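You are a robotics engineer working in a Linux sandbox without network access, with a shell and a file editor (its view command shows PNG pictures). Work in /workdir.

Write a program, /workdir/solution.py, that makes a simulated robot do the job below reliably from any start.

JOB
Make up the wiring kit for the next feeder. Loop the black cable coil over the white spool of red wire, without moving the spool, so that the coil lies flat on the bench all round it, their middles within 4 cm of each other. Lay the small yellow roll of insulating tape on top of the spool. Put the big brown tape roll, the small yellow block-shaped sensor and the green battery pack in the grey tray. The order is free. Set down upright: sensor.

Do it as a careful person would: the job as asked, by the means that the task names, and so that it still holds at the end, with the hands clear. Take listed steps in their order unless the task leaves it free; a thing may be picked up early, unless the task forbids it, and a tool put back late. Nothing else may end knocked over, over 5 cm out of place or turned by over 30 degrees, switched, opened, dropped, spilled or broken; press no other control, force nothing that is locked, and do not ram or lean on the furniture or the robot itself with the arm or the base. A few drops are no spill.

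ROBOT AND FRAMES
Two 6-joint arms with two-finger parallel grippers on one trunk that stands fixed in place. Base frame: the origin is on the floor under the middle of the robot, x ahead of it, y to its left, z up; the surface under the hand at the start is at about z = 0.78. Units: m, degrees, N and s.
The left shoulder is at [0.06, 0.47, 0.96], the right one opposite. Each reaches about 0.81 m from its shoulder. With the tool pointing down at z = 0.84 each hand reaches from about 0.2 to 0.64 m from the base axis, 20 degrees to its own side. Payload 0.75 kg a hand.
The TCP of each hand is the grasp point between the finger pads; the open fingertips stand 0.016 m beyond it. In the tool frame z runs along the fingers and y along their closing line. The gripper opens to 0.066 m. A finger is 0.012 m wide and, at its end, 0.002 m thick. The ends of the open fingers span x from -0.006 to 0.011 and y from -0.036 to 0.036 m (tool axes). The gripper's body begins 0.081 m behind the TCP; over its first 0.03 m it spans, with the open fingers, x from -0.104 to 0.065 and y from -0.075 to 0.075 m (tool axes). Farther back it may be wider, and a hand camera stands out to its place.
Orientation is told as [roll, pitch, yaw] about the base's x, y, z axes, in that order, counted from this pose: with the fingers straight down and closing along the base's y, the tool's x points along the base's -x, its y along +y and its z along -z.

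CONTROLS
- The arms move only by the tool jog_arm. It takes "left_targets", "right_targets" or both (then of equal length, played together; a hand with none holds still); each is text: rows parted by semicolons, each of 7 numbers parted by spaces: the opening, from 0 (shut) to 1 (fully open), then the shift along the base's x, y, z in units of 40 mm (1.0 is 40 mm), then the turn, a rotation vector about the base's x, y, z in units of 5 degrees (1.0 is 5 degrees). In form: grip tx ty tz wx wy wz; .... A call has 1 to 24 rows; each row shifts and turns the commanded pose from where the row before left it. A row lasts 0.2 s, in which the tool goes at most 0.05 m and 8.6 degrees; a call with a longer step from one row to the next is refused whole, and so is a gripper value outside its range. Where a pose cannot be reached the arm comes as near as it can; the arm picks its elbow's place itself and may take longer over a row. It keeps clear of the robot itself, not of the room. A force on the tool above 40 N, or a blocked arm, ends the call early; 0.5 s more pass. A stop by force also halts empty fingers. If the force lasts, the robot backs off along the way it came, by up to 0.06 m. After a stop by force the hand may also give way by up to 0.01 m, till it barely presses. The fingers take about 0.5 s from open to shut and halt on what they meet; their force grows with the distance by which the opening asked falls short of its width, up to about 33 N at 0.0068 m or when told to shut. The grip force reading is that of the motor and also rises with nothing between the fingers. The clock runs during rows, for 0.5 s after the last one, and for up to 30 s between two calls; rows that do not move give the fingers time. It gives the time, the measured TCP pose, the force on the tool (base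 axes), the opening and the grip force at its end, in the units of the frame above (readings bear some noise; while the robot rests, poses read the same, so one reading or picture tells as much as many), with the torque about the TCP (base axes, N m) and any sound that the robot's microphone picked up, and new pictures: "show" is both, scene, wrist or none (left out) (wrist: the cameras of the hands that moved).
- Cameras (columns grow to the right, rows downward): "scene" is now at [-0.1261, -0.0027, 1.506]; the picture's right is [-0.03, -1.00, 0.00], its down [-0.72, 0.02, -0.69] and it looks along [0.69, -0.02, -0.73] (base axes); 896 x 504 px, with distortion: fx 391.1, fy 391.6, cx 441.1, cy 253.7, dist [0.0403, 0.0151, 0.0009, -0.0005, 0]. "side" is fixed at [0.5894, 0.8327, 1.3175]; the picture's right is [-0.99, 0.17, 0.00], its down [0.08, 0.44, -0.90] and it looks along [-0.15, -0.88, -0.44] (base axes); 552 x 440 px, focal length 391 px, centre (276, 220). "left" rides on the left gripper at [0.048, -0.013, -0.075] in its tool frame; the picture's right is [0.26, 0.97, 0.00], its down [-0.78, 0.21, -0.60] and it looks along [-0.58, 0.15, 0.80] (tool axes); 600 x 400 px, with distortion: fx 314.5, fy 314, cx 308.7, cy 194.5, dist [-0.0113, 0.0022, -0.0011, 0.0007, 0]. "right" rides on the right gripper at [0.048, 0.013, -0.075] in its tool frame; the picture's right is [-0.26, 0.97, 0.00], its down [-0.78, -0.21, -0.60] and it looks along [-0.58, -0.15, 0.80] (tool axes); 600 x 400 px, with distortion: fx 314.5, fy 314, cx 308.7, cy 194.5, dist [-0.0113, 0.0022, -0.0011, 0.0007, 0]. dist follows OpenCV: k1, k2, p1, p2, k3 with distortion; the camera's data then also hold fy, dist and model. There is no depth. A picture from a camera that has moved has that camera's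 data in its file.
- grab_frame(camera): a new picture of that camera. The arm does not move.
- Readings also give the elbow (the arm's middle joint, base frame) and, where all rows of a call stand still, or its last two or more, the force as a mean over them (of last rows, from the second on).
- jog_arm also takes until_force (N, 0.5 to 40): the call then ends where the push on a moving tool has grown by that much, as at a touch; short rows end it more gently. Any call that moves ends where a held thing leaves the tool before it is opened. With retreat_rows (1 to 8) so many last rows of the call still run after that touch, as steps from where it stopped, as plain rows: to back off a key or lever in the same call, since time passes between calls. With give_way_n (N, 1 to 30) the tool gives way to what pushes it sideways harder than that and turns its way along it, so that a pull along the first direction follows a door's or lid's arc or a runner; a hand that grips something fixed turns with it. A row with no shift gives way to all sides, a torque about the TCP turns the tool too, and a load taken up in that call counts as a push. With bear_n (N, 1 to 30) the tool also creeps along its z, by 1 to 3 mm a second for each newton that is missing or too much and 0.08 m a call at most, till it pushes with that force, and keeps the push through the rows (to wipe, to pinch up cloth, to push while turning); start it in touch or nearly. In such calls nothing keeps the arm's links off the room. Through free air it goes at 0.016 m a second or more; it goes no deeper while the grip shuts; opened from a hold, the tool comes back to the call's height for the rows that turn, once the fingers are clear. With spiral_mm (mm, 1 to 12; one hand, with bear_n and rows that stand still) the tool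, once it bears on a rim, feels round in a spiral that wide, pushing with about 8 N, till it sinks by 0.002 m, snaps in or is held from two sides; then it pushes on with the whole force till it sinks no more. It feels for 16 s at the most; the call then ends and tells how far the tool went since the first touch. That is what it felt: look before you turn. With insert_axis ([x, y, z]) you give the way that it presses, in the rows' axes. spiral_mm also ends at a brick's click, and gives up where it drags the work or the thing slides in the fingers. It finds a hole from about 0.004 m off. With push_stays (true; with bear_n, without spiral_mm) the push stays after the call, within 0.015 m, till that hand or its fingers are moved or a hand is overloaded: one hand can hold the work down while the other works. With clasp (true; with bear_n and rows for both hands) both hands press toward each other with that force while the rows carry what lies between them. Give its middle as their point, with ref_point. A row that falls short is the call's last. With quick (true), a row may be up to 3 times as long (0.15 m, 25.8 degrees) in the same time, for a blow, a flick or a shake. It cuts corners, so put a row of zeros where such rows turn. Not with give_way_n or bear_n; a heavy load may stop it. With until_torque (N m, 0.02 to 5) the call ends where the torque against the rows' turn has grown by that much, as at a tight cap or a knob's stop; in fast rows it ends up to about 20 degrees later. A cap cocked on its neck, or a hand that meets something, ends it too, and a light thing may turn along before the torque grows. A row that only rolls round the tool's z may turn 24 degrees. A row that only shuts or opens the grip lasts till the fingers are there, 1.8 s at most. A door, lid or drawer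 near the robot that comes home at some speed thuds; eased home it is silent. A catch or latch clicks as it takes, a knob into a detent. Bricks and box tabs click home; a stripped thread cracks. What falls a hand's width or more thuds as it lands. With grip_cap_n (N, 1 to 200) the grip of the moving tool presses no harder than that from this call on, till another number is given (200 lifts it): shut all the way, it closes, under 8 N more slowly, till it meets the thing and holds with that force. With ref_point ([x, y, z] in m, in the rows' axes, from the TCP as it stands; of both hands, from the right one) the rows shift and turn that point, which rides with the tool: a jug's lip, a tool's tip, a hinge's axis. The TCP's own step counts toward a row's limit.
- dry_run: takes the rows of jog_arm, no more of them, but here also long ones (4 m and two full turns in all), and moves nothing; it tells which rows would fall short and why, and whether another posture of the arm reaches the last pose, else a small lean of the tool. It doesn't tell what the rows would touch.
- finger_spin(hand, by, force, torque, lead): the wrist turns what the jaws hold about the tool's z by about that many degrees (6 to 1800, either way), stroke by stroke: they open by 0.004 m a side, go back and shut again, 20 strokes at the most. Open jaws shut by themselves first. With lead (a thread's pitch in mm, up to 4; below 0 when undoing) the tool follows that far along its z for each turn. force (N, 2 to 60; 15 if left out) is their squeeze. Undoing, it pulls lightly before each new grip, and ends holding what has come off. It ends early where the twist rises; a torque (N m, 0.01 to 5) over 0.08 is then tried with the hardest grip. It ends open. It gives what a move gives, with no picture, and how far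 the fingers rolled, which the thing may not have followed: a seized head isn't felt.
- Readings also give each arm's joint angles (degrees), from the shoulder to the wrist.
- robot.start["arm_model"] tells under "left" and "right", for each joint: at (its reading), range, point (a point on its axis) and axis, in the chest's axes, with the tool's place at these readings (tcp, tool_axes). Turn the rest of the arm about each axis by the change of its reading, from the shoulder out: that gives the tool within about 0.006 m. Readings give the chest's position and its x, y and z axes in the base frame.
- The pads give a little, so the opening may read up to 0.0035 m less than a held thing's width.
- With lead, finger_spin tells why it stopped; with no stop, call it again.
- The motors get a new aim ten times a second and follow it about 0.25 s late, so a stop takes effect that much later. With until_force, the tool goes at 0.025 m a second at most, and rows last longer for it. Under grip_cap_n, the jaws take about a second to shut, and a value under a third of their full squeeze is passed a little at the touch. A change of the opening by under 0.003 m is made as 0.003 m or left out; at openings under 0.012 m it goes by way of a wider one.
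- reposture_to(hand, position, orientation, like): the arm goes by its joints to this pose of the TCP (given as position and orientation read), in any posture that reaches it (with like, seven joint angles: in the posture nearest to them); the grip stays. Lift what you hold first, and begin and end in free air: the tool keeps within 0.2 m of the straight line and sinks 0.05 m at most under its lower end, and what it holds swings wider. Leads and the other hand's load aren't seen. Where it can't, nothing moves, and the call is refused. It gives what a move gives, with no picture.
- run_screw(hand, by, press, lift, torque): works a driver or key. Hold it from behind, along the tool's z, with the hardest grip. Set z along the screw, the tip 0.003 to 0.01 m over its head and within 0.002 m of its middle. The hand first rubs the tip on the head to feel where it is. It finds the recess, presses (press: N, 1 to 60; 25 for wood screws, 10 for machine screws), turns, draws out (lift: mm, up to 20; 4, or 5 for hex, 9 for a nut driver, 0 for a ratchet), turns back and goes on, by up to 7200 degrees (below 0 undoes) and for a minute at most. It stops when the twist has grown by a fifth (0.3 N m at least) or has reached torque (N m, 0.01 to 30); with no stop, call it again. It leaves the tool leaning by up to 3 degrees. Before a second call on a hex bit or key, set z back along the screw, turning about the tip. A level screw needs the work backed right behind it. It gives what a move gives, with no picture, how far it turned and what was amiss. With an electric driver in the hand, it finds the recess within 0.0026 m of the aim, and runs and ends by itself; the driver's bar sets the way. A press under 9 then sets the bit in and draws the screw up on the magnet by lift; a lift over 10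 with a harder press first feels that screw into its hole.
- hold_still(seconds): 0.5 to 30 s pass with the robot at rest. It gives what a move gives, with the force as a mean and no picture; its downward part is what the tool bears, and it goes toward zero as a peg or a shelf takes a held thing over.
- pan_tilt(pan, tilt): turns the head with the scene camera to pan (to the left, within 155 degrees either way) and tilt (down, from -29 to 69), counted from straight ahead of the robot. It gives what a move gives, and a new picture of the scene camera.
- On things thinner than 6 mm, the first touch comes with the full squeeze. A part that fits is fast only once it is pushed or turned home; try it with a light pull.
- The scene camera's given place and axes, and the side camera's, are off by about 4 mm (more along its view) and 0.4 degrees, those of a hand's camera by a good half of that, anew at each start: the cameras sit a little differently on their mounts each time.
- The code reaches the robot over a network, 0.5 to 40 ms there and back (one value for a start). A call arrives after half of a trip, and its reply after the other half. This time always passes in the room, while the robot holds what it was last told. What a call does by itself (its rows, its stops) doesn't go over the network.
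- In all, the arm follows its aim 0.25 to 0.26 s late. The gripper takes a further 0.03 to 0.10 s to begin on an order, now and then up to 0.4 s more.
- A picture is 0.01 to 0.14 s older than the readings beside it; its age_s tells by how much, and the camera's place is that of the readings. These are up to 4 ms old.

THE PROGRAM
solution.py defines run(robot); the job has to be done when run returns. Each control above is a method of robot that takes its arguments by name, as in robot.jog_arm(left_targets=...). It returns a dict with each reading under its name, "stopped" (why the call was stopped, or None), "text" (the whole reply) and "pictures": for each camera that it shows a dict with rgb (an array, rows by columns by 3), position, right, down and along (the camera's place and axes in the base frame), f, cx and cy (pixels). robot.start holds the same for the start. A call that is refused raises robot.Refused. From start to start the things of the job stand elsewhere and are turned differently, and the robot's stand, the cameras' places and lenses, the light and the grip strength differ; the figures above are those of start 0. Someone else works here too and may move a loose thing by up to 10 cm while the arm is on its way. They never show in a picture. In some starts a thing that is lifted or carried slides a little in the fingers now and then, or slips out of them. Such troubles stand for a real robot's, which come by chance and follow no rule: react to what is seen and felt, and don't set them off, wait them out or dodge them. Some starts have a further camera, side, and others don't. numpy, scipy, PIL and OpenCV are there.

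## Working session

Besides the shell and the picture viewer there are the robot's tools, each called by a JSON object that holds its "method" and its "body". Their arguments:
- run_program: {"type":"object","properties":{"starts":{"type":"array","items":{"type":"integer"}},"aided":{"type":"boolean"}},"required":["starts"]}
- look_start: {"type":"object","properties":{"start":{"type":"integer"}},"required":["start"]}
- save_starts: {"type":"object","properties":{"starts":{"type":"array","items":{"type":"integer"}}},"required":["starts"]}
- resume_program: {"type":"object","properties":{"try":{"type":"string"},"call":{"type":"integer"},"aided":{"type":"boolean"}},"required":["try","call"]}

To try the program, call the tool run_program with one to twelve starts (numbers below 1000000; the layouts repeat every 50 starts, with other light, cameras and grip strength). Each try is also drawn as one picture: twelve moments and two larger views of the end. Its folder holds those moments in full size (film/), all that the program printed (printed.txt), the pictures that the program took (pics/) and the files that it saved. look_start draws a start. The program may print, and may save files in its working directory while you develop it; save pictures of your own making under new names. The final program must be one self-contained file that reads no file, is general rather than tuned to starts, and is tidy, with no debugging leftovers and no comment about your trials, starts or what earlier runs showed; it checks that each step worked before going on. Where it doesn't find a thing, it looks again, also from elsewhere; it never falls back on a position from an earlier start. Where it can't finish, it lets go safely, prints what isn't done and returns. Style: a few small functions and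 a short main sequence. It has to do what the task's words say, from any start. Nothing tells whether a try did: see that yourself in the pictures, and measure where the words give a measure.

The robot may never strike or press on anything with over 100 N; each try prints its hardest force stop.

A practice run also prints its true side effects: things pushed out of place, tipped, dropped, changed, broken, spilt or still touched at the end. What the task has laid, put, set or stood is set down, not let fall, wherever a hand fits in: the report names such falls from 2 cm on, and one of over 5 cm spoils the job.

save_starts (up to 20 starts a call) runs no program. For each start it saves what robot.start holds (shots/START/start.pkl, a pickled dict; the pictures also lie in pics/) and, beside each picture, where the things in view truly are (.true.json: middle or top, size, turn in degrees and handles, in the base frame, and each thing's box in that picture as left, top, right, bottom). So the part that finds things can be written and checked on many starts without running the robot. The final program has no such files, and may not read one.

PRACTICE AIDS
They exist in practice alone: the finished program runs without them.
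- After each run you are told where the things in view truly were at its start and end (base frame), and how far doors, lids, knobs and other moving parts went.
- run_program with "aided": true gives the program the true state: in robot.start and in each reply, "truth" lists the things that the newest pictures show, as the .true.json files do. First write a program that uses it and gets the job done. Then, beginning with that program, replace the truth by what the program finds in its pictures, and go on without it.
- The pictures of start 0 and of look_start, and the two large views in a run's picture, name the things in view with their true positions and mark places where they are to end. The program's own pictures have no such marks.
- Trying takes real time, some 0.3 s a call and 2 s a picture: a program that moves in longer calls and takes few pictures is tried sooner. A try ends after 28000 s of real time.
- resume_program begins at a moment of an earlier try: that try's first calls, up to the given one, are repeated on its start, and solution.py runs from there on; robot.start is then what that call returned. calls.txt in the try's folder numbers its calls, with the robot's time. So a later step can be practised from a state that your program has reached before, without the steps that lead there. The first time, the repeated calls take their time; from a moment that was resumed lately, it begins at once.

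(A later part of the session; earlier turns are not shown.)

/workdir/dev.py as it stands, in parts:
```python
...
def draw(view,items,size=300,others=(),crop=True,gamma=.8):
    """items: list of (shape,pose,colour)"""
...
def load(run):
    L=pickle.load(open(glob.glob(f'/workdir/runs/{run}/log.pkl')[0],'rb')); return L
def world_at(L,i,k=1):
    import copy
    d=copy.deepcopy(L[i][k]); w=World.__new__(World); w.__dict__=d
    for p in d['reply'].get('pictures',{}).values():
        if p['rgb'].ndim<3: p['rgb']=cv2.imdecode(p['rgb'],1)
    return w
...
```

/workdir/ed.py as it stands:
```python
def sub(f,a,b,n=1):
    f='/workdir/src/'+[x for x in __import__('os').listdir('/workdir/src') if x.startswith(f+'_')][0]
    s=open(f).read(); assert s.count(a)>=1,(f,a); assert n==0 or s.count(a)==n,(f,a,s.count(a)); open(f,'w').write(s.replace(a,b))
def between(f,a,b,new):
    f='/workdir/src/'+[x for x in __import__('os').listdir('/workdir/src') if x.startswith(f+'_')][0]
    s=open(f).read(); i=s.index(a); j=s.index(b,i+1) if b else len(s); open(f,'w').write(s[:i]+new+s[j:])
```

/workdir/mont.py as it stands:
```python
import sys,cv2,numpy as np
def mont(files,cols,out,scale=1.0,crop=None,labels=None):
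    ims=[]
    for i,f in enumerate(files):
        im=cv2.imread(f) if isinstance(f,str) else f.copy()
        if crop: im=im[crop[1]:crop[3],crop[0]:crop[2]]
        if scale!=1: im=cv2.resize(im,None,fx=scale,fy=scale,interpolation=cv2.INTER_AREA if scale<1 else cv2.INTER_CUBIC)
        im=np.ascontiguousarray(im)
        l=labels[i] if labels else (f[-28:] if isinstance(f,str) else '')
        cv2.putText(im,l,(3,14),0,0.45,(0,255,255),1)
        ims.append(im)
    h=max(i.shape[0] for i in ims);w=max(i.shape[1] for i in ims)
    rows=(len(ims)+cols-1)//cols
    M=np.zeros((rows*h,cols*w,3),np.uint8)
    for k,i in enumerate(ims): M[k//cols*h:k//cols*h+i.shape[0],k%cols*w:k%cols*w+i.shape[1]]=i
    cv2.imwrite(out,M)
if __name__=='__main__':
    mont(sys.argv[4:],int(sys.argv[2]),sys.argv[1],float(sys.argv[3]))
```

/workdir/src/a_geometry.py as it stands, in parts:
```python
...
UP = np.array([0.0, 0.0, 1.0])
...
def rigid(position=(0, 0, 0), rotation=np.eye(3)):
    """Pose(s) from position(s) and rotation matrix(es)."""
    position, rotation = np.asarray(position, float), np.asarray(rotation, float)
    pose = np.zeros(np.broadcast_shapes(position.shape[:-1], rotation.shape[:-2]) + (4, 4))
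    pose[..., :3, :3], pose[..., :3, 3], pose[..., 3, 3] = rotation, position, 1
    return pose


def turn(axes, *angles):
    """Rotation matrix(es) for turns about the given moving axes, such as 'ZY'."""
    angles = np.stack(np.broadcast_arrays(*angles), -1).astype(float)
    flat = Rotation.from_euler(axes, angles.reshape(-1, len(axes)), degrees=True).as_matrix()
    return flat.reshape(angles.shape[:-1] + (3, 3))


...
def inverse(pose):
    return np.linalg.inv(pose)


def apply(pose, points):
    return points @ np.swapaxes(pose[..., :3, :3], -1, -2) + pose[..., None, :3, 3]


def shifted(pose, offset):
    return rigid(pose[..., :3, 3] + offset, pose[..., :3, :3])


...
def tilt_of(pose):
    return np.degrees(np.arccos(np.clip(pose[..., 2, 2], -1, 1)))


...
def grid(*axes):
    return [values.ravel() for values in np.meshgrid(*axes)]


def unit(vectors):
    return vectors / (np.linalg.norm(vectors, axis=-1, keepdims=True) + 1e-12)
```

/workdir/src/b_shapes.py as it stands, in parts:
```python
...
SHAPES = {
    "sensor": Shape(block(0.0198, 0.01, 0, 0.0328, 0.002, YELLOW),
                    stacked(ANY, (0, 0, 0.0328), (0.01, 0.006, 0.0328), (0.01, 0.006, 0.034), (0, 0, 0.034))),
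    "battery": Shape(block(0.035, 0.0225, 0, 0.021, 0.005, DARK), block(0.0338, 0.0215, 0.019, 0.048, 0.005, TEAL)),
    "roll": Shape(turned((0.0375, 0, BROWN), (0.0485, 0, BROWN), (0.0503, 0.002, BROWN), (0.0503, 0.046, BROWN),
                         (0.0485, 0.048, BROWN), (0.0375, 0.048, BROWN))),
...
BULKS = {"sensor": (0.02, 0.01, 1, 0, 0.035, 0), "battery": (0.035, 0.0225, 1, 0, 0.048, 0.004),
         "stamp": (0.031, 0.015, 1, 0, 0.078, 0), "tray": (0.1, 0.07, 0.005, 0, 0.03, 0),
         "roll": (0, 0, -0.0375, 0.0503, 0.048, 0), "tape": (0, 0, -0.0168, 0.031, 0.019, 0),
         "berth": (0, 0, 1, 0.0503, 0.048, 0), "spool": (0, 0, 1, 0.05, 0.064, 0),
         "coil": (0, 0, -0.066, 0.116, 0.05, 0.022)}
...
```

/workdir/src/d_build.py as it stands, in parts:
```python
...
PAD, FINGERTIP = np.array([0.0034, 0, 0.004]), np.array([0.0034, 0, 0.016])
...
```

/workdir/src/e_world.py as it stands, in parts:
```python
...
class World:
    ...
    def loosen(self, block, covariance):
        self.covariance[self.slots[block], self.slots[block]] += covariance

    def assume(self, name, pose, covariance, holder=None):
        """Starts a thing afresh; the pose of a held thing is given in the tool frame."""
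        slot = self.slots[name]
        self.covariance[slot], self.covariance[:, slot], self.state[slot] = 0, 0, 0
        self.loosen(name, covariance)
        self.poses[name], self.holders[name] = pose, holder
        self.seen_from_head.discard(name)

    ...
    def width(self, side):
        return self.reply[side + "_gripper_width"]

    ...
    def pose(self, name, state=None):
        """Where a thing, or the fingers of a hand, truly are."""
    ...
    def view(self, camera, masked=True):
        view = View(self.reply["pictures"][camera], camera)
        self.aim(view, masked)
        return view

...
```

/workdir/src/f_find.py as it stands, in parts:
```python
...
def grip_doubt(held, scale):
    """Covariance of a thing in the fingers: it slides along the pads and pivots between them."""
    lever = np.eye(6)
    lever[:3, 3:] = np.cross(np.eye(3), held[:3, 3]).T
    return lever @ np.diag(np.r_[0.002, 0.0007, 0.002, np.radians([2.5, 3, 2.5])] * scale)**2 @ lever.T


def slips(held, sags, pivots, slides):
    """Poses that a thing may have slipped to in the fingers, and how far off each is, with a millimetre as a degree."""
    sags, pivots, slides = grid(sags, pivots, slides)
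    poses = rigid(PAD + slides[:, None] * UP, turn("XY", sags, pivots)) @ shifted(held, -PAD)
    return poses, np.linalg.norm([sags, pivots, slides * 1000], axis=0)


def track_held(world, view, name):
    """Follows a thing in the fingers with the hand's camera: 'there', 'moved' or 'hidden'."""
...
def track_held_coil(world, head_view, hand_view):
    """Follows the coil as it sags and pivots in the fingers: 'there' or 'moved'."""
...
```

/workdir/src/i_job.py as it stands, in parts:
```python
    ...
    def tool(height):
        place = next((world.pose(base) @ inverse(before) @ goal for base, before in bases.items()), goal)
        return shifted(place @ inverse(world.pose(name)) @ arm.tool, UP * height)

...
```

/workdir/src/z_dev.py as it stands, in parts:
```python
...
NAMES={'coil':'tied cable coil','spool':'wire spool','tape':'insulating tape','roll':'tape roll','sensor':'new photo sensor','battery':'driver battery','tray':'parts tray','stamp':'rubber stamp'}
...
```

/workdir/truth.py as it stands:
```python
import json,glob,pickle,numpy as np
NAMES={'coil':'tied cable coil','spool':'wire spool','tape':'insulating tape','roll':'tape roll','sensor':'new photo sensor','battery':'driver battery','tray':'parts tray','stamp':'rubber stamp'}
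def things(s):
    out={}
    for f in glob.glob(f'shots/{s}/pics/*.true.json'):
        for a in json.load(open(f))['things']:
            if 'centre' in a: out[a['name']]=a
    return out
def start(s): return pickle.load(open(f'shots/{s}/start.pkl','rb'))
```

View /workdir/runs/022_start23/film.png

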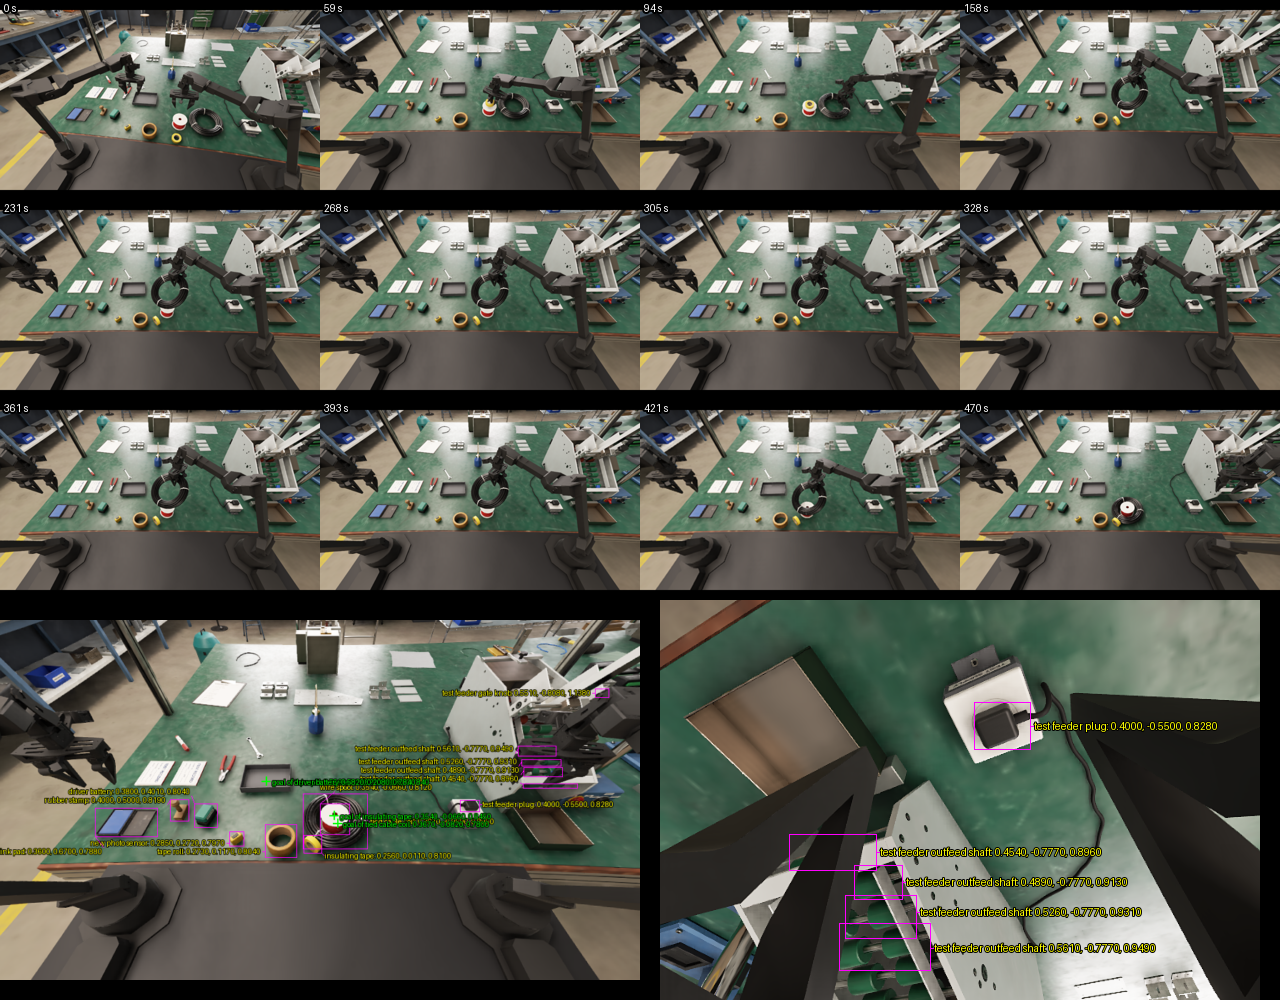

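```bash
cd /workdir && export OMP_NUM_THREADS=1 && sed -n 14,40p runs/022_start23/out.txt | cut -c1-330; cat src/f_find.py; cat vw.py
```

```text
PLAN coil right cost 2.6 tilt -0 w 0.050 q [ 37.  38.  68.   9.  62. -13.] goal [ 0.375 -0.089  0.78 ]
  L9 c37 t83 r spoo@s:0.62/1.0 coil@s:0.77/1.0 roll@s:0.82/1.0 tape@s:0.61/1.0 tray@s:0.57/1.0 stam@s:0.84/1.0 batt@s:0.54/1.0 sens@s:0.66/1.0 coil@r:0.48/0.5e(4,-2,-1)
  L10 c40 t88 r spoo@s:0.62/1.0 coil@s:0.79/0.9 roll@s:0.82/1.0 tape@s:0.61/1.0 tray@s:0.57/1.0 stam@s:0.84/1.0 batt@s:0.54/1.0 sens@s:0.66/1.0 coil@r:0.47/0.5e(3,-3,-1)
  L11 c44 t94 r spoo@s:0.62/1.0 coil@s:0.78/0.8 roll@s:0.82/1.0 tape@s:0.61/1.0 tray@s:0.56/1.0 stam@s:0.84/1.0 batt@s:0.54/1.0 sens@s:0.66/1.0 coil@r:0.29/0.7e(3,-3,-1)
    shut c45 width 0.0464 32.9
  L12 c49 t104 r coil@s*:moved0.16/0.8e(-11,25,74 tilt 13/48) spoo@s:0.62/1.0 roll@s:0.81/1.0 tape@s:0.61/1.0 tray@s:0.57/1.0 stam@s:0.84/1.0 batt@s:0.53/1.0 sens@s:0.66/1.0
    !! 51 stopped in row 5 (right hand): the force on the tool passed its limit at 40 N (the readings are from after the stop); the commanded pose is now the measured one []
Setback: the right arm stopped: stopped in row 5 (right hand): the force on the tool passed its limit at 40 N (the readings are from after the stop); the commanded pose is now the measured one
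  L13 c54 t113 r coil@s*:moved0.12/0.7e(-31,28,102 tilt 34/70) spoo@s:moved0.60/0.9e(2,-3,0) roll@s:0.81/1.0 tape@s:moved0.66/1.0e(4,-3,0) tray@s:0.56/1.0 stam@s:0.84/1.0 batt@s:0.54/1.0 sens@s:0.66/1.0
    !! 60 stopped in row 3 (right hand): the force on the tool passed its limit at 40 N (the readings are from after the stop); the commanded pose is now the measured one []
Setback: the right arm stopped: stopped in row 3 (right hand): the force on the tool passed its limit at 40 N (the readings are from after the stop); the commanded pose is now the measured one
  L14 c64 t133 r coil@s*:moved0.47/0.8e(-30,7,28 tilt 17/51) spoo@s:0.63/0.9 roll@s:0.81/1.0 tape@s:0.67/1.0 tray@s:0.57/1.0 stam@s:0.83/1.0 batt@s:0.54/1.0 sens@s:0.65/1.0
  L15 c70 t144 r coil@s*:moved0.41/0.8e(-16,-5,0 tilt 27/28) spoo@s:0.85/0.3 roll@s:0.82/1.0 tape@s:moved0.81/1.0e(3,-3,0 tilt 90/90) tray@s:0.56/1.0 stam@s:0.84/1.0 batt@s:0.55/1.0 sens@s:0.65/1.0
Setback: there is no way to set the coil down
  L16 c76 t158 r coil@s*:0.42/0.8e(-17,-4,-1 tilt 27/28) spoo@s:0.65/0.7 roll@s:0.81/1.0 tape@s:0.80/1.0 tray@s:0.56/1.0 stam@s:0.84/1.0 batt@s:0.54/1.0 sens@s:0.66/1.0
Setback: there is no way to set the coil down
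  L17 c79 t163 r coil@s*:0.42/0.8e(-16,-4,0 tilt 26/28) spoo@s:0.64/0.7 roll@s:0.81/1.0 tape@s:0.79/1.0 tray@s:0.56/1.0 stam@s:0.84/1.0 batt@s:0.54/1.0 sens@s:0.66/1.0
Setback: there is no way to set the coil down
  L18 c82 t169 r coil@s*:0.45/0.8e(-16,-4,3 tilt 25/28) spoo@s:0.61/0.7 roll@s:0.81/1.0 tape@s:0.79/1.0 tray@s:0.56/1.0 stam@s:0.84/1.0 batt@s:0.54/1.0 sens@s:0.65/1.0
Setback: there is no way to set the coil down
  L19 c85 t175 r coil@s*:0.52/0.8e(-14,-3,8 tilt 21/28) spoo@s:0.61/0.7 roll@s:0.81/1.0 tape@s:0.79/1.0 tray@s:0.56/1.0 stam@s:0.84/1.0 batt@s:0.54/1.0 sens@s:0.65/1.0
Setback: there is no way to set the coil down
  L20 c88 t180 r coil@s*:0.58/0.8e(-13,-1,15 tilt 17/28) spoo@s:0.62/0.7 roll@s:0.81/1.0 tape@s:0.79/1.0 tray@s:0.56/1.0 stam@s:0.84/1.0 batt@s:0.54/1.0 sens@s:0.66/1.0
Setback: there is no way to set the coil down
  L21 c91 t186 r coil@s*:0.59/0.8e(-13,-1,14 tilt 17/28) spoo@s:0.62/0.7 roll@s:0.81/1.0 tape@s:0.79/1.0 tray@s:0.57/1.0 stam@s:0.84/1.0 batt@s:0.54/1.0 sens@s:0.66/1.0
Setback: there is no way to set the coil down
  L22 c94 t192 r coil@s*:0.58/0.8e(-13,0,17 tilt 20/28) spoo@s:0.62/0.7 roll@s:0.81/1.0 tape@s:0.79/1.0 tray@s:0.57/1.0 stam@s:0.84/1.0 batt@s:0.54/1.0 sens@s:0.65/1.0
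# ---------------------------------------------------------------- finding

SEARCH_ORDER = ("spool", "coil", "roll", "tape", "tray", "stamp", "battery", "sensor")
BENCH_TILES = [(x, y) for x in (0.27, 0.47, 0.67) for y in (-0.5, -0.3, -0.1, 0.1, 0.3, 0.5)]
MAY_TOPPLE = ("sensor", "battery", "roll", "tape")
LEAST_MATCH, FAIR_MATCH, GOOD_MATCH = 0.25, 0.36, 0.45


def lies_round(name, pose):
    """Whether a thing looks the same however it is turned on the bench."""
    return name in ROUND and abs(pose[2, 2]) > 0.7


def in_tray(world, pose):
    return "tray" in world.poses and outside_rectangle((inverse(world.pose("tray")) @ pose)[:2, 3], TRAY_INSIDE) < 0


def support_level(world, name, pose):
    """Height of what a thing at this place rests on."""
    if name == "tape" and "spool" in world.poses and apart(pose, world.pose("spool")) < 0.045:
        return BENCH + SPOOL_HEIGHT
    return BENCH + TRAY_FLOOR * (name != "tray" and in_tray(world, pose))


def middle_of(name, pose):
    return apply(pose, UP[None] * BULKS[name][4] / 2)[0]


def centred(name, pose, place=(0, 0)):
    """The pose shifted so that the thing's middle is over a place."""
    return shifted(pose, np.r_[place - middle_of(name, pose)[:2], 0])


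def set_on(name, pose, level):
    """The pose turned to rest on its lowest face, at this level."""
    sides = np.vstack([pose[:3, :3].T, -pose[:3, :3].T])
    rotation = Rotation.align_vectors([UP], [sides[sides[:, 2].argmax()]])[0].as_matrix() @ pose[:3, :3]
    return centred(name, rigid(UP * (level - (SHAPES[name].corners @ rotation[2]).min()), rotation), middle_of(name, pose)[:2])


def overlaps(world, name, pose):
    """Whether a thing could not be at this pose for the others; a box is not looked for within a ring."""
    points, middle = apply(pose, SHAPES[name].points), rigid(middle_of(name, pose))
    return any(distance_to(other, place, points).min() < -0.0055
               or (name in BOXES and lies_round(other, place) and apart(middle, place) < BULKS[other][3] + 0.006)
               for other, place in world.layout().items() if other != name)


def quality(sighting):
    return sighting.match * min(1, sighting.shown / 0.4)


def fits_near(world, view, name, guess, covariance, yaws):
    """The best fits within 2 cm of a guess."""
    others, shape = world.others(name), SHAPES[name]
    starts = [pose for _, pose in search(view, shape, guess, 0.02, [0] if lies_round(name, guess) else yaws, others, 2)]
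    return [fit(view, shape, pose, inverse(covariance), others, view.spans[-6:]) for pose in starts]


def all_rests(world, name, pose):
    """A thing at the same place on each of its faces."""
    place, level = middle_of(name, pose)[:2], support_level(world, name, pose)
    rotations = turn("XY", (0, 90, -90, 0, 0, 180), (0, 0, 0, 90, -90, 0))[:3 if name in ROUND else 6]
    return [centred(name, set_on(name, rigid(rotation=rotation), level), place) for rotation in rotations]


def best_anywhere(world, view, name, guesses, covariance):
    """The best fit within 11 cm of any of the guesses that is clear of the other things; it may also have toppled."""
    def best(poses, yaws):
        sightings = [each for pose in poses for each in fits_near(world, view, name, pose, covariance, yaws)]
        return max((each for each in sightings if not overlaps(world, name, each.pose)), key=quality, default=Sighting(guesses[0]))

    yaws = [0] if lies_round(name, guesses[0]) else np.arange(0, 180, 15 if name == "tray" or view.name in SIDES else 36)
    found = [entry for guess in guesses for entry in search(view, SHAPES[name], guess, 0.11, yaws, count=4)]
    poses = [pose for _, pose in sorted(found, key=lambda entry: -entry[0])]
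    plain = best([pose for pose in poses if not overlaps(world, name, pose)][:5], np.arange(-45, 46, 15))
    if name not in MAY_TOPPLE or quality(plain) > 0.65:
        return plain
    fallen = best([each for pose in poses[:2] for each in all_rests(world, name, pose)], np.arange(0, 180, 15))
    return fallen if quality(fallen) > quality(plain) + 0.1 else plain


def start_afresh(world, view, name, sighting):
    pose = set_on(name, sighting.pose, support_level(world, name, sighting.pose))
    world.assume(name, pose, doubt(0.02, 0.0005, 0.3, 0.1 if lies_round(name, pose) else 20))
    world.learn(view, name, SHAPES[name], sighting.pose, LEAST_MATCH)


def find(world, view, name, least=FAIR_MATCH):
    """Searches the whole bench for a thing, takes it in if it fits at least so well, and tells how well it does."""
    guesses = [standing(x, y, BENCH) for x, y in BENCH_TILES]
    if name == "tape" and "spool" in world.poses:
        guesses.append(shifted(world.pose("spool"), UP * SPOOL_HEIGHT))
    sighting = best_anywhere(world, view, name, guesses, doubt(0.02, 0.004, 0.6, 20))
    if quality(sighting) >= least:
        start_afresh(world, view, name, sighting)
    return quality(sighting)


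def share_in_sight(world, view, name):
    """The share of a thing's outline that a view should show."""
    outline = Outline(view, SHAPES[name], world.pose(name), world.others(name))
    return outline.weight @ view.clear[view.nearest(outline.pixels)] / outline.whole


def change(name, before, after):
    """The step between two poses of a thing, leaving out what does not show."""
    step = step_between(before, after)
    step[3:] -= before[:3, 2] * (before[:3, 2] @ step[3:]) * (name in ROUND)
    return step


def likeliest(name, sightings, expected, covariance, loose):
    """The best of the fits that were made with the loose covariance, and whether it is a surprise; a surprise has to fit better."""
    def surprise(sighting):
        step, spread = change(name, expected, sighting.pose), inverse(inverse(loose) + sighting.information)
        return min(step @ inverse(covariance + spread) @ step / 30, 1)

    best = max(sightings, key=lambda sighting: quality(sighting) - 0.18 * surprise(sighting))
    return best, surprise(best) == 1


def verdict(name, before, after):
    step = change(name, before, after)
    return "moved" if np.linalg.norm(step[:3]) > 0.009 or np.degrees(np.linalg.norm(step[3:])) > 9 else "there"


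def track(world, view, name):
    """Follows a thing that stands somewhere: 'there', 'moved', 'gone' or 'hidden'."""
    expected, share = world.pose(name), share_in_sight(world, view, name)
    if share < 0.25 or (view.name in SIDES and np.linalg.norm(expected[:3, 3] - view.eye) > 0.3):
        return "hidden"
    covariance = world.expectation(view, name)[1]
    loose = covariance + doubt(0.015, 0, 0, 15)
    sightings = [fit(view, SHAPES[name], expected, inverse(loose), world.others(name), view.spans)]
    sightings += fits_near(world, view, name, expected, loose, (-12, 0, 12))
    if max(each.match for each in sightings) < (GOOD_MATCH if share > 0.75 else LEAST_MATCH):
        sightings.append(best_anywhere(world, view, name, [expected], loose))
    sighting, surprising = likeliest(name, sightings, expected, covariance, loose)
    if quality(sighting) < FAIR_MATCH if surprising else sighting.match < LEAST_MATCH:
        return "gone" if share > 0.5 and sightings[0].match < 0.2 else "hidden"
    if surprising:
        start_afresh(world, view, name, sighting)
        return verdict(name, expected, sighting.pose)
    if view.name in SIDES or name not in world.seen_from_head:
        world.learn(view, name, SHAPES[name], sighting.pose, LEAST_MATCH)
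    return "there"


def grip_doubt(held, scale):
    """Covariance of a thing in the fingers: it slides along the pads and pivots between them."""
    lever = np.eye(6)
    lever[:3, 3:] = np.cross(np.eye(3), held[:3, 3]).T
    return lever @ np.diag(np.r_[0.002, 0.0007, 0.002, np.radians([2.5, 3, 2.5])] * scale)**2 @ lever.T


def slips(held, sags, pivots, slides):
    """Poses that a thing may have slipped to in the fingers, and how far off each is, with a millimetre as a degree."""
    sags, pivots, slides = grid(sags, pivots, slides)
    poses = rigid(PAD + slides[:, None] * UP, turn("XY", sags, pivots)) @ shifted(held, -PAD)
    return poses, np.linalg.norm([sags, pivots, slides * 1000], axis=0)


def track_held(world, view, name):
    """Follows a thing in the fingers with the hand's camera: 'there', 'moved' or 'hidden'."""
    if view.name == "scene" or name == "coil":
        return "hidden"
    side, expected, covariance = world.holders[name], world.pose(name), world.expectation(view, name)[1]
    tool = world.tool(side)
    held, axes = inverse(tool) @ expected, np.kron(np.eye(2), tool[:3, :3])
    loose = covariance + axes @ grip_doubt(held, 4) @ axes.T

    def fit_from(pose):
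        return fit(view, SHAPES[name], pose, inverse(loose), world.others(name), view.spans)

    sightings = [fit_from(expected)]
    if sightings[0].match < 0.6 or sightings[0].shown < 0.2:
        sightings += map(fit_from, tool @ slips(held, 0, (-36, -18, 0, 18, 36), (0.002, 0.012))[0])
    sighting, surprising = likeliest(name, sightings, expected, covariance, loose)
    if sighting.match < LEAST_MATCH or sighting.shown < 0.15:
        return "hidden"
    if surprising:
        held = inverse(tool) @ sighting.pose
        world.assume(name, held, grip_doubt(held, 2.5), side)
    world.learn(view, name, SHAPES[name], sighting.pose, LEAST_MATCH)
    return verdict(name, expected, sighting.pose)


def coil_contrast(view, poses):
    """For each pose of the coil: how much blacker the picture is just within its outline than just beyond it."""
    middles = apply(poses, circle(COIL_MIDDLE, 0.025, 96))
    across = unit(np.cross(np.roll(middles, 1, 1) - np.roll(middles, -1, 1), middles - view.eye))
    inside, outside = (view.nearest(view.project(np.hstack([middles + across * radius, middles - across * radius])))
                       for radius in (COIL_TUBE - 0.0055, COIL_TUBE + 0.0055))
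    free = view.clear[inside] * view.clear[outside]
    return np.sum(free * (view.colours[BLACK][inside] - view.colours[BLACK][outside]), 1) / (free.sum(1) + 10)


def track_held_coil(world, head_view, hand_view):
    """Follows the coil as it sags and pivots in the fingers: 'there' or 'moved'."""
    side, expected = world.holders["coil"], world.pose("coil")
    tool, angles = world.tool(side), np.arange(-36, 37, 3)
    poses, sizes = slips(inverse(tool) @ expected, angles, angles, np.arange(-0.008, 0.013, 0.004))
    best = np.argmax(coil_contrast(head_view, tool @ poses) + coil_contrast(hand_view, tool @ poses) - 0.1 * ramp(sizes, 0, 15))
    if sizes[best] > 5:
        world.assume("coil", poses[best], grip_doubt(poses[best], 1.5), side)
    world.learn(head_view, "coil", SHAPES["coil"], world.pose("coil"), LEAST_MATCH)
    return verdict("coil", expected, world.pose("coil"))


def take_in(world, side, watched):
    """Brings all things up to date from the head's and a hand's picture; tells what was seen of each.

    A thing counts as there if either camera says so, but the watched one must not be missed by the hand's camera.
    """
    views = world.view("scene"), world.view(side)
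    news = {"coil": track_held_coil(world, *views)} if world.holders.get("coil") == side else {}
    for view in views:
        world.aim(view)
        for name in [name for name in SEARCH_ORDER if name in world.poses]:
            seen = track_held(world, view, name) if world.holders[name] else track(world, view, name)
            if (name, view.name, seen) == (watched, side, "gone"):
                news[name] = seen
            news[name] = max(seen, news.get(name, seen), key=("hidden", "gone", "there", "moved").index)
    return news


from dev import *
import sys
# usage: run:L:cam:name ...   yellow = expected, red = after, green = truth
ims=[]; cache={}
for a in sys.argv[1:]:
    run,i,cam,name=a.split(':')[:4]; i=int(i); L=cache.get(run) or cache.setdefault(run,load(run)); w0,w1=world_at(L,i,0),world_at(L,i,1)
    if cam=='s': cam='scene'
    else: cam='left' if cam=='l' else 'right'
    w0.reply=w1.reply; v=w0.view(cam); items=[]
    if name in w0.poses: items.append((SHAPES[name],w0.pose(name),(0,255,255)))
    if name in w1.poses: items.append((SHAPES[name],w1.pose(name),(0,0,255)))
    if cam=='scene' and items: im=np.zeros((280,420,3),'uint8'); im[:,70:350]=draw(v,items,280,w0.others(name),gamma=.7)
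    else: im=cv2.resize(draw(v,items or [(SHAPES['tray'],w1.pose('tray'),(0,0,0))],420,w0.others(name),crop=False,gamma=.7),(420,280))
    cv2.putText(im,a,(3,12),0,.42,(255,255,255),1); ims.append(im)
ims+=[ims[0]*0]*(-len(ims)%3)
cv2.imwrite('v/a.png',np.vstack([np.hstack(ims[k:k+3]) for k in range(0,len(ims),3)]))
```

```bash
cd /workdir && export OMP_NUM_THREADS=1 && python3 vw.py 022_start23:11:s:coil 022_start23:11:r:coil 022_start23:12:s:coil 022_start23:12:r:coil 022_start23:13:s:coil 022_start23:13:r:coil 022_start23:14:s:coil 022_start23:14:r:coil 022_start23:15:s:coil 022_start23:15:r:coil 022_start23:20:s:coil 022_start23:20:r:coil; cat c2.py; cat src/e_world.py
```

```text
import dev,sys,os
from dev import *
from multiprocessing import Pool
exec(os.environ.get('X',''),dev.__dict__)
S=pickle.load(open('coilset.pkl','rb'))
def err(w,n='coil'):
    a=[t for t in w.reply.get('truth',[]) if t['name']==NAMES[n] and 'centre' in t]
    if not a: return None
    a=a[0]; p=w.pose(n); return np.r_[(apply(p,np.array([[0,0,BULKS[n][4]/2]]))[0]-a['centre'])*1000,tilt_of(p)-a['tilt'],a['tilt']].round().astype(int)
def one(k):
    run,i,pair=S[k]; w=world_at([pair],0,0); side=w.holders['coil']; t=time.time()
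    if w.width(side)<.01: return None
    w.loosen('coil',grip_doubt(w.poses['coil'],.4)); e0=err(w)
    if e0 is None: return None
    r=dev.take_in(w,side,None)['coil'] if os.environ.get('ALL') else dev.coil_only(w,side) if hasattr(dev,'coil_only') else dev.track_held(w,w.view('scene'),'coil')
    return k,run,i,r,e0,err(w),time.time()-t
if __name__=='__main__':
    ks=[k for k in range(len(S)) if not (S[k][0]=='019_start25' and 48<S[k][1]<80)]
    with Pool(2) as P: R=[r for r in P.map(one,ks) if r]
    E=np.array([r[5] for r in R]); print(len(R),'rms',np.sqrt((E[:,:4]**2).mean(0)).round(1),'t',np.mean([r[-1] for r in R]).round(2),collections.Counter(r[3] for r in R))
    for r in R:
        if np.abs(r[5][:3]).max()>7 or abs(r[5][3])>5: print(*r[:6])
# ---------------------------------------------------------------- knowing

class World:
    """One Kalman filter for the things' poses, the arms' joint offsets and the errors of the camera mounts."""

    def __init__(self, reply):
        self.reply = reply
        blocks = [*SIDES, *(camera + " camera" for camera in (*SIDES, "scene")), *SHAPES]
        self.slots = {block: slice(6 * k, 6 * k + 6) for k, block in enumerate(blocks)}
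        self.state, self.covariance = np.zeros(6 * len(blocks)), np.zeros((6 * len(blocks),) * 2)
        self.poses, self.holders, self.seen_from_head = {}, {}, set()
        for side in SIDES:
            self.loosen(side, np.diag([1.3, 0.6, 0.6, 3, 1.3, 2.7])**2)
            self.loosen(side + " camera", doubt(0.0022, 0.0022, 0.25, 0.25))
        self.loosen("scene camera", doubt(0.004, 0.006, 0.4, 0.4))

    def loosen(self, block, covariance):
        self.covariance[self.slots[block], self.slots[block]] += covariance

    def assume(self, name, pose, covariance, holder=None):
        """Starts a thing afresh; the pose of a held thing is given in the tool frame."""
        slot = self.slots[name]
        self.covariance[slot], self.covariance[:, slot], self.state[slot] = 0, 0, 0
        self.loosen(name, covariance)
        self.poses[name], self.holders[name] = pose, holder
        self.seen_from_head.discard(name)

    def forget(self, name):
        self.poses.pop(name, None)
        self.holders.pop(name, None)

    def offsets(self, side):
        return self.state[self.slots[side]]

    def width(self, side):
        return self.reply[side + "_gripper_width"]

    def tool(self, side, state=None):
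        """Where a hand truly is."""
        state = self.state if state is None else state
        return tool_at(side, joints_for(side, read_pose(self.reply, side)) + state[self.slots[side]])

    def pose(self, name, state=None):
        """Where a thing, or the fingers of a hand, truly are."""
        state = self.state if state is None else state
        if name in SIDES:
            return self.tool(name, state)
        if name not in self.poses:
            raise Setback(f"the {name} is lost from sight")
        pose = stepped(self.poses[name], state[self.slots[name]])
        return self.tool(self.holders[name], state) @ pose if self.holders[name] else pose

    def layout(self):
        return {name: self.pose(name) for name in self.poses}

    def camera(self, camera, state=None):
        state = self.state if state is None else state
        picture = self.reply["pictures"][camera]
        axes = Rotation.from_matrix(np.column_stack([picture[key] for key in ("right", "down", "along")])).as_matrix()
        pose = rigid(picture["position"], axes) @ stepped(np.eye(4), state[self.slots[camera + " camera"]])
        return self.tool(camera, state) @ inverse(read_pose(self.reply, camera)) @ pose if camera in SIDES else pose

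    def others(self, name):
        return [(SHAPES[other], self.pose(other)) for other in self.poses if other != name]

    def view(self, camera, masked=True):
        view = View(self.reply["pictures"][camera], camera)
        self.aim(view, masked)
        return view

    def aim(self, view, masked=True):
        """Gives a view of the latest reply the camera's best known place."""
        if view.name in SIDES:
            parts = finger_corners(self.tool(view.name), self.width(view.name))
        else:
            parts = [corners for side in SIDES for corners in arm_corners(side, self.tool(side), self.width(side))]
        view.set_camera(self.camera(view.name), parts if masked else [])

    def expectation(self, view, name):
        """How a thing's pose in a view depends on the state, and the covariance of that pose."""
        pose, slopes = self.pose(name), np.zeros((6, len(self.state)))
        for block in {name, view.name + " camera", view.name, self.holders.get(name)} & set(self.slots):
            for k in range(len(self.state))[self.slots[block]]:
                state = self.state.copy()
                state[k] += 1e-5
                apparent = view.camera @ inverse(self.camera(view.name, state)) @ self.pose(name, state)
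                slopes[:, k] = step_between(pose, apparent) / 1e-5
        if view.name in (name, self.holders.get(name)):
            play = doubt(0.0005, 0.0005, 0.3, 0.3)
        else:
            play = doubt(0.0012, 0.0012, 0.4, 0.4)
        return slopes, slopes @ self.covariance @ slopes.T + play

    def learn(self, view, name, shape, start, least_match, spans=(4, 3, 2, 2)):
        """Fits a thing to a view from the start pose on, and takes the result into the filter."""
        slopes, covariance = self.expectation(view, name)
        expected, information = self.pose(name), inverse(covariance)
        sighting = fit(view, shape, start, information, [] if name in SIDES else self.others(name), spans, expected)
        if sighting.match >= least_match:
            gain = self.covariance @ slopes.T @ information
            self.state += gain @ step_between(expected, sighting.pose)
            self.covariance -= gain @ (covariance - inverse(information + sighting.information)) @ gain.T
            self.aim(view)
            if view.name == "scene":
                self.seen_from_head.add(name)
        return sighting

    def calibrate_hand_camera(self, side):
        """Finds the camera's place on the hand from the fingertips in its picture."""
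        view = self.view(side, masked=False)
        return self.learn(view, side, fingertips(self.width(side)), self.tool(side), 0.15, (24, 16, 10, 6, 4, 3, 2))
```

View /workdir/v/a.png

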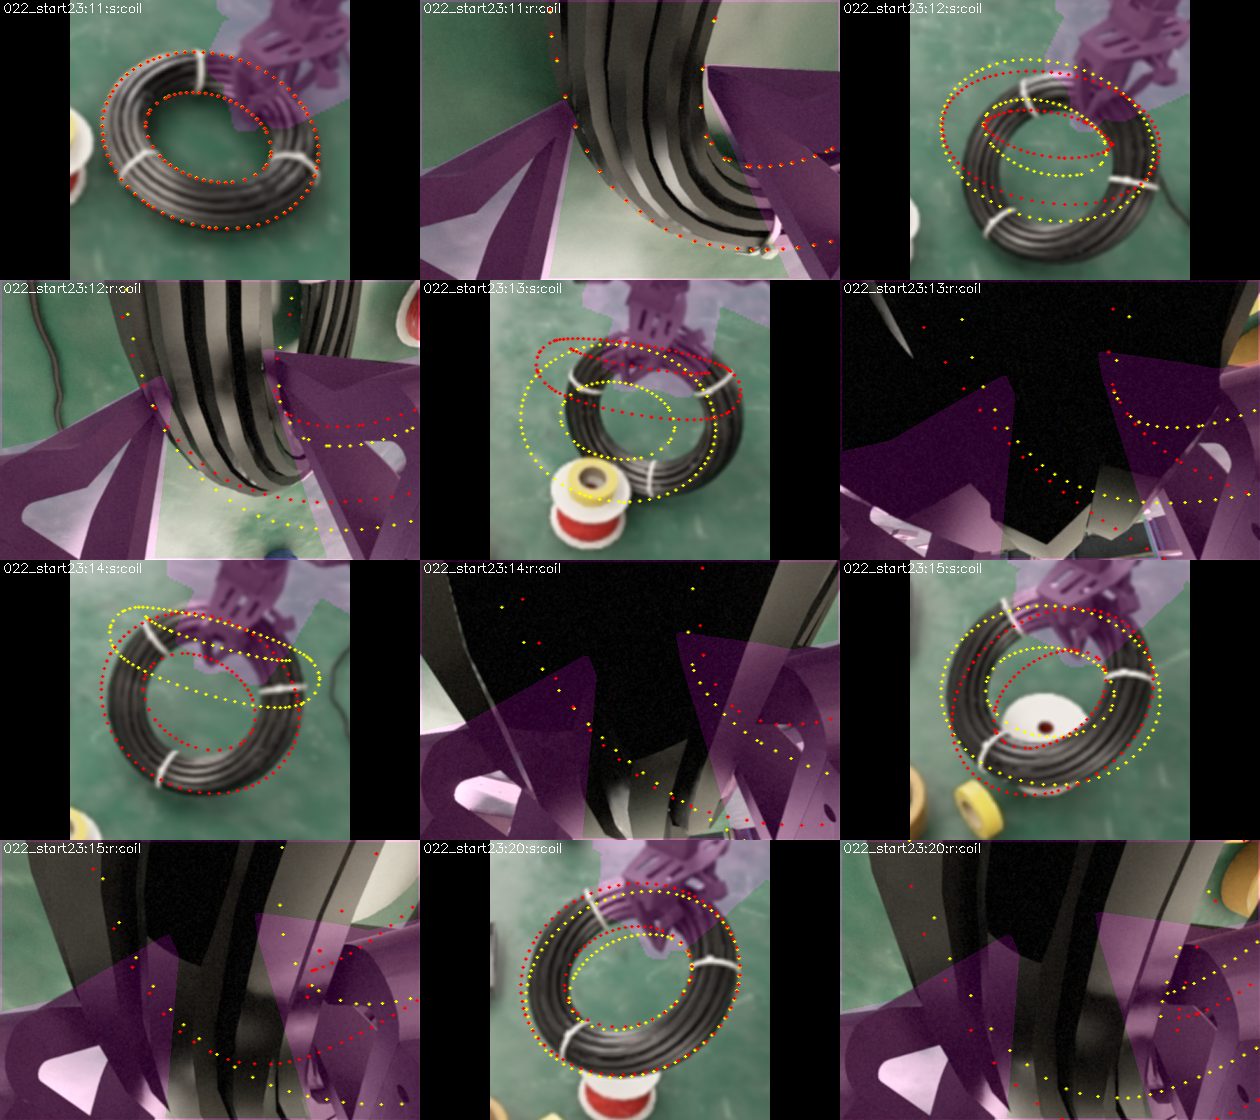

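```bash
cd /workdir && export OMP_NUM_THREADS=1 && cat src/d_build.py | head -50; cat x2.py; cat > c3.py <<'E'
import dev,sys,os
from dev import *
from multiprocessing import Pool
def err(w,n='coil'):
    a=[t for t in w.reply.get('truth',[]) if t['name']==NAMES[n] and 'centre' in t]
    if not a: return None
    a=a[0]; p=w.pose(n); return np.r_[(apply(p,np.array([[0,0,BULKS[n][4]/2]]))[0]-a['centre'])*1000,tilt_of(p)-a['tilt'],a['tilt']].round().astype(int)
def one(run):
    L=load(run); out=[]
    for i in range(len(L)):
        side=L[i][0]['holders'].get('coil')
        if not side or L[i][0]['reply']['time']!=L[i][1]['reply']['time'] or (run=='022_start23' and 16<i): continue
        w=world_at(L,i,0)
        if w.width(side)<.01 or side not in w.reply['pictures']: continue
        w.loosen('coil',grip_doubt(w.poses['coil'],.4)); t=time.time()
        r=track_held_coil(w,w.view('scene'),w.view(side)); e=err(w); h=inverse(w.tool(side))@w.pose('coil')
        if e is not None: out.append((run,i,r,e,round(np.degrees(np.arctan2(h[1,2],-h[2,2]))),round(np.degrees(np.arcsin(h[0,2]))),round(time.time()-t,1)))
    return out
if __name__=='__main__':
    runs=[os.path.basename(d) for a in sys.argv[1:] for d in sorted(glob.glob(f'runs/{a}*'))]
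    with Pool(2) as P: R=sum(P.map(one,runs),[])
    E=np.array([r[3] for r in R]); print(len(R),'rms',np.sqrt((E[:,:4]**2).mean(0)).round(1),'t',np.mean([r[-1] for r in R]).round(2),collections.Counter(r[2] for r in R))
    for r in R:
        if np.abs(r[3][:3]).max()>8 or abs(r[3][3])>5 or abs(r[4])>36: print(*r)
E
python3 c3.py 020 021 022
cat > e1.py <<'E'
from ed import *
sub('f','''    tool, angles = world.tool(side), np.arange(-36, 37, 3)
    poses, sizes = slips(inverse(tool) @ expected, angles, angles, np.arange(-0.008, 0.013, 0.004))
''','''    tool = world.tool(side)
    poses, sizes = slips(inverse(tool) @ expected, np.arange(-84, 85, 3), np.arange(-45, 46, 3), np.arange(-0.008, 0.013, 0.004))
''')
E
python3 e1.py; python3 c3.py 020 021 022
```

```text
# ---------------------------------------------------------------- the robot's build

SIDES = ("left", "right")
SHOULDERS = {"left": np.array([0.06, 0.47, 0.96]), "right": np.array([0.06, -0.47, 0.96])}
UPPER_ARM, FOREARM, HAND, FULL_OPENING = 0.30594, 0.3, 0.1997, 0.066
FINGERS_DOWN = np.diag([-1.0, 1.0, -1.0])
FLANGE = np.array([[0.0, 0, 1], [0, 1, 0], [-1, 0, 0]])
# Joints: bearing of the arm, rise of the upper arm, bend of the elbow, then the wrist's roll, pitch and spin.
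JOINTS_LOW, JOINTS_HIGH = np.array([-150, 12, 36, -150, 10, -165]), np.array([150, 150, 155, 150, 120, 165])
# Cross-sections of a finger and of its knuckle: z, least x, greatest x, thickness.
FINGER = [(0.016, -0.0017, 0.0085, 0.001), (-0.022, -0.0095, 0.0165, 0.0157), (-0.06, -0.02, 0.0255, 0.025)]
PAD, FINGERTIP = np.array([0.0034, 0, 0.004]), np.array([0.0034, 0, 0.016])
KNUCKLE = [(-0.0445, 0.0, 0.027, 0.045), (-0.06, 0.0, 0.029, 0.045)]


def elbow_and_wrist(side, joints):
    upper, fore = turn("ZY", joints[..., 0], -joints[..., 1]), turn("ZY", joints[..., 0], joints[..., 2] - joints[..., 1])
    elbow = SHOULDERS[side] + UPPER_ARM * upper[..., 0]
    return elbow, rigid(elbow + FOREARM * fore[..., 0], fore)


def tool_at(side, joints):
    wrist = elbow_and_wrist(side, joints)[1]
    rotation = wrist[..., :3, :3] @ turn("XYX", *np.moveaxis(joints[..., 3:], -1, 0)) @ FLANGE
    return rigid(wrist[..., :3, 3] + HAND * rotation[..., 2], rotation)


def joints_for(side, tool):
    wrist = tool[..., :3, 3] - HAND * tool[..., :3, 2] - SHOULDERS[side]
    bend = np.arccos(np.clip((np.sum(wrist**2, -1) - UPPER_ARM**2 - FOREARM**2) / (2 * UPPER_ARM * FOREARM), -1, 1))
    rise = np.arcsin(unit(wrist)[..., 2]) + np.arctan2(FOREARM * np.sin(bend), UPPER_ARM + FOREARM * np.cos(bend))
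    rest = np.swapaxes(turn("ZY", bearing(wrist), np.degrees(bend - rise)), -1, -2) @ tool[..., :3, :3] @ FLANGE.T
    return np.degrees(np.stack([np.radians(bearing(wrist)), rise, bend, np.arctan2(rest[..., 1, 0], -rest[..., 2, 0]),
                                np.arccos(np.clip(rest[..., 0, 0], -1, 1)), np.arctan2(rest[..., 0, 1], rest[..., 0, 2])], -1))


def joint_margin(joints):
    return np.minimum(joints - JOINTS_LOW, JOINTS_HIGH - joints).min(-1)


def read_pose(reply, side):
    return rigid(reply[side + "_position"], turn("ZYX", *reply[side + "_orientation"][::-1]) @ FINGERS_DOWN)


def finger_sections(sections, width, sign):
    return [oblong((high - low) / 2, thickness / 2, z) + [(high + low) / 2, sign * (width + thickness) / 2, 0]
            for z, low, high, thickness in sections]


def fingertips(width):
_carry=carry; DROPPED=set()
def carry(arm,*a,**k):
    name=arm.load
    if name not in DROPPED and name in ('sensor','battery','tape','roll','coil'):
        DROPPED.add(name); rng=np.random.default_rng(int(abs(arm.tool[0,3])*1e6))
        goal=plan_setting_down(arm,False); hover=arm.raised(shifted(goal@inverse(arm.world.pose(name))@arm.tool,UP*.065))
        k=rng.choice([0,.3,.6,1]) if name in KIT else rng.choice([0,.3]); st=step_between(arm.tool,hover)*k; st[3:]+=rng.normal(size=3)*[.25,.25,0]*(name in BOXES)
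        arm.travel(stepped(arm.tool,st),.01); say('DROP',name,k,'c',CALLS[0])
        try: arm.set_opening(arm.world.width(arm.side)+.02)
        except Setback: pass
        arm.set_opening(0); raise Setback('dropped on purpose')
    return _carry(arm,*a,**k)
114 rms [ 5.6  4.6 12.4  5.9] t 0.45 Counter({'there': 91, 'moved': 23})
020_start29 20 there [-2  4  7 -6  6] -9 2 0.4
021_start37 21 moved [-2 -2  9  4  2] -8 -6 0.4
022_start23 12 moved [-11  25  74 -35  48] 2 -12 0.5
022_start23 13 moved [-31  28 102 -36  70] -34 -12 0.4
022_start23 14 moved [-30   7  28 -34  51] 4 3 0.5
022_start23 15 moved [-16  -5   0  -1  28] 22 -18 0.5
022_start23 16 there [-17  -4  -1  -1  28] 22 -18 0.5
022_start30 12 moved [9 7 4 1 9] 18 3 0.5
022_start32 12 moved [  8 -11  -3   5  15] 27 -4 0.5
022_start53 16 moved [ 9  1 -1  1  8] 16 -2 0.4
114 rms [ 4.8  3.2 12.7  3.6] t 1.07 Counter({'there': 91, 'moved': 23})
020_start29 20 there [-2  4  7 -6  6] -9 2 1.0
021_start37 21 moved [-2 -2  9  4  2] -8 -6 1.0
022_start23 12 moved [ 0 -3  1  3 48] 58 6 1.0
022_start23 13 moved [ -7  13 130 -11  70] -55 -55 1.1
022_start23 14 moved [-30   7  28 -34  51] 4 3 1.1
022_start23 15 moved [-16  -5   0  -1  28] 22 -18 1.1
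022_start23 16 there [-17  -4  -1  -1  28] 22 -18 1.0
022_start30 12 moved [9 7 4 1 9] 18 3 1.0
022_start32 12 moved [  8 -11  -3   5  15] 27 -4 1.1
022_start53 16 moved [ 9  1 -1  1  8] 16 -2 1.0
```

```bash
cd /workdir && export OMP_NUM_THREADS=1 && cat > e1.py <<'E'
from ed import *
between('f','def slips(','def track_held(','''def slips(held, rises, pivots, slides):
    """Poses that a thing may slip to in the fingers, and how far off each is, with a millimetre as a degree.

    Anything may pivot between the pads and slide along them; the coil's far side may also rise or sink.
    """
    rises, pivots, slides = grid(rises, pivots, slides)
    tangent = unit(np.cross(held[:3, 2], PAD - held[:3, 3]))
    rotations = turn("Y", pivots) @ Rotation.from_rotvec(np.radians(rises)[:, None] * tangent).as_matrix()
    return rigid(PAD + slides[:, None] * UP, rotations) @ shifted(held, -PAD), np.linalg.norm([rises, pivots, slides * 1000], axis=0)


''')
E
python3 e1.py; cat > q1.py <<'E'
from dev import *
from c3 import err
L=load('022_start23'); held=None; ims=[]
for i in (12,13,14,15,16,20):
    w=world_at(L,i,0)
    if held is not None: w.assume('coil',held,grip_doubt(held,1.5),'right')
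    r=track_held_coil(w,w.view('scene'),w.view('right')); held=h=inverse(w.tool('right'))@w.pose('coil')
    print(i,r,err(w),round(np.degrees(np.arctan2(h[1,2],-h[2,2]))),round(np.degrees(np.arcsin(h[0,2]))),h[:3,3].round(3),'tooltilt',round(180-tilt_of(w.tool('right'))),w.width('right'))
    ims.append(draw(w.view('scene'),[(SHAPES['coil'],w.pose('coil'),(0,0,255))],300))
cv2.imwrite('v/a.png',np.vstack([np.hstack(ims[:3]),np.hstack(ims[3:])]))
E
python3 q1.py; python3 c3.py 020 021 022
```

```text
12 moved [-5 -1  7 -1 48] 55 0 [0.013 0.036 0.082] tooltilt 8 0.0476
13 moved [  6  -8 -16   6  70] 77 -4 [0.058 0.003 0.062] tooltilt 14 0.0441
14 moved [ 12  -9 -21  11  51] 57 -2 [0.022 0.03  0.066] tooltilt 13 0.0421
15 moved [ 12  -5 -14  13  28] 39 27 [-0.013  0.054  0.042] tooltilt 5 0.0406
16 there [ 12  -4 -13  14  28] 39 27 [-0.014  0.054  0.04 ] tooltilt 5 0.0406
20 there [ 12  -5 -11  14  28] 39 27 [-0.014  0.054  0.04 ] tooltilt 4 0.0406
114 rms [5.3 3.1 7.1 4.9] t 1.01 Counter({'there': 91, 'moved': 23})
020_start29 20 there [-2  4  7 -6  6] -9 2 1.0
022_start23 12 moved [-5 -1  7 -1 48] 55 0 0.9
022_start23 13 moved [ 15 -12 -31   8  70] 80 -3 0.9
022_start23 14 moved [-27   8  20 -34  51] 13 -15 0.9
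022_start23 15 moved [ 29  -1 -60  36  28] 67 20 0.9
022_start23 16 there [-17  -4  -1  -1  28] 22 -18 1.0
022_start32 12 moved [  5 -10  -4   3  15] 26 0 0.9
```

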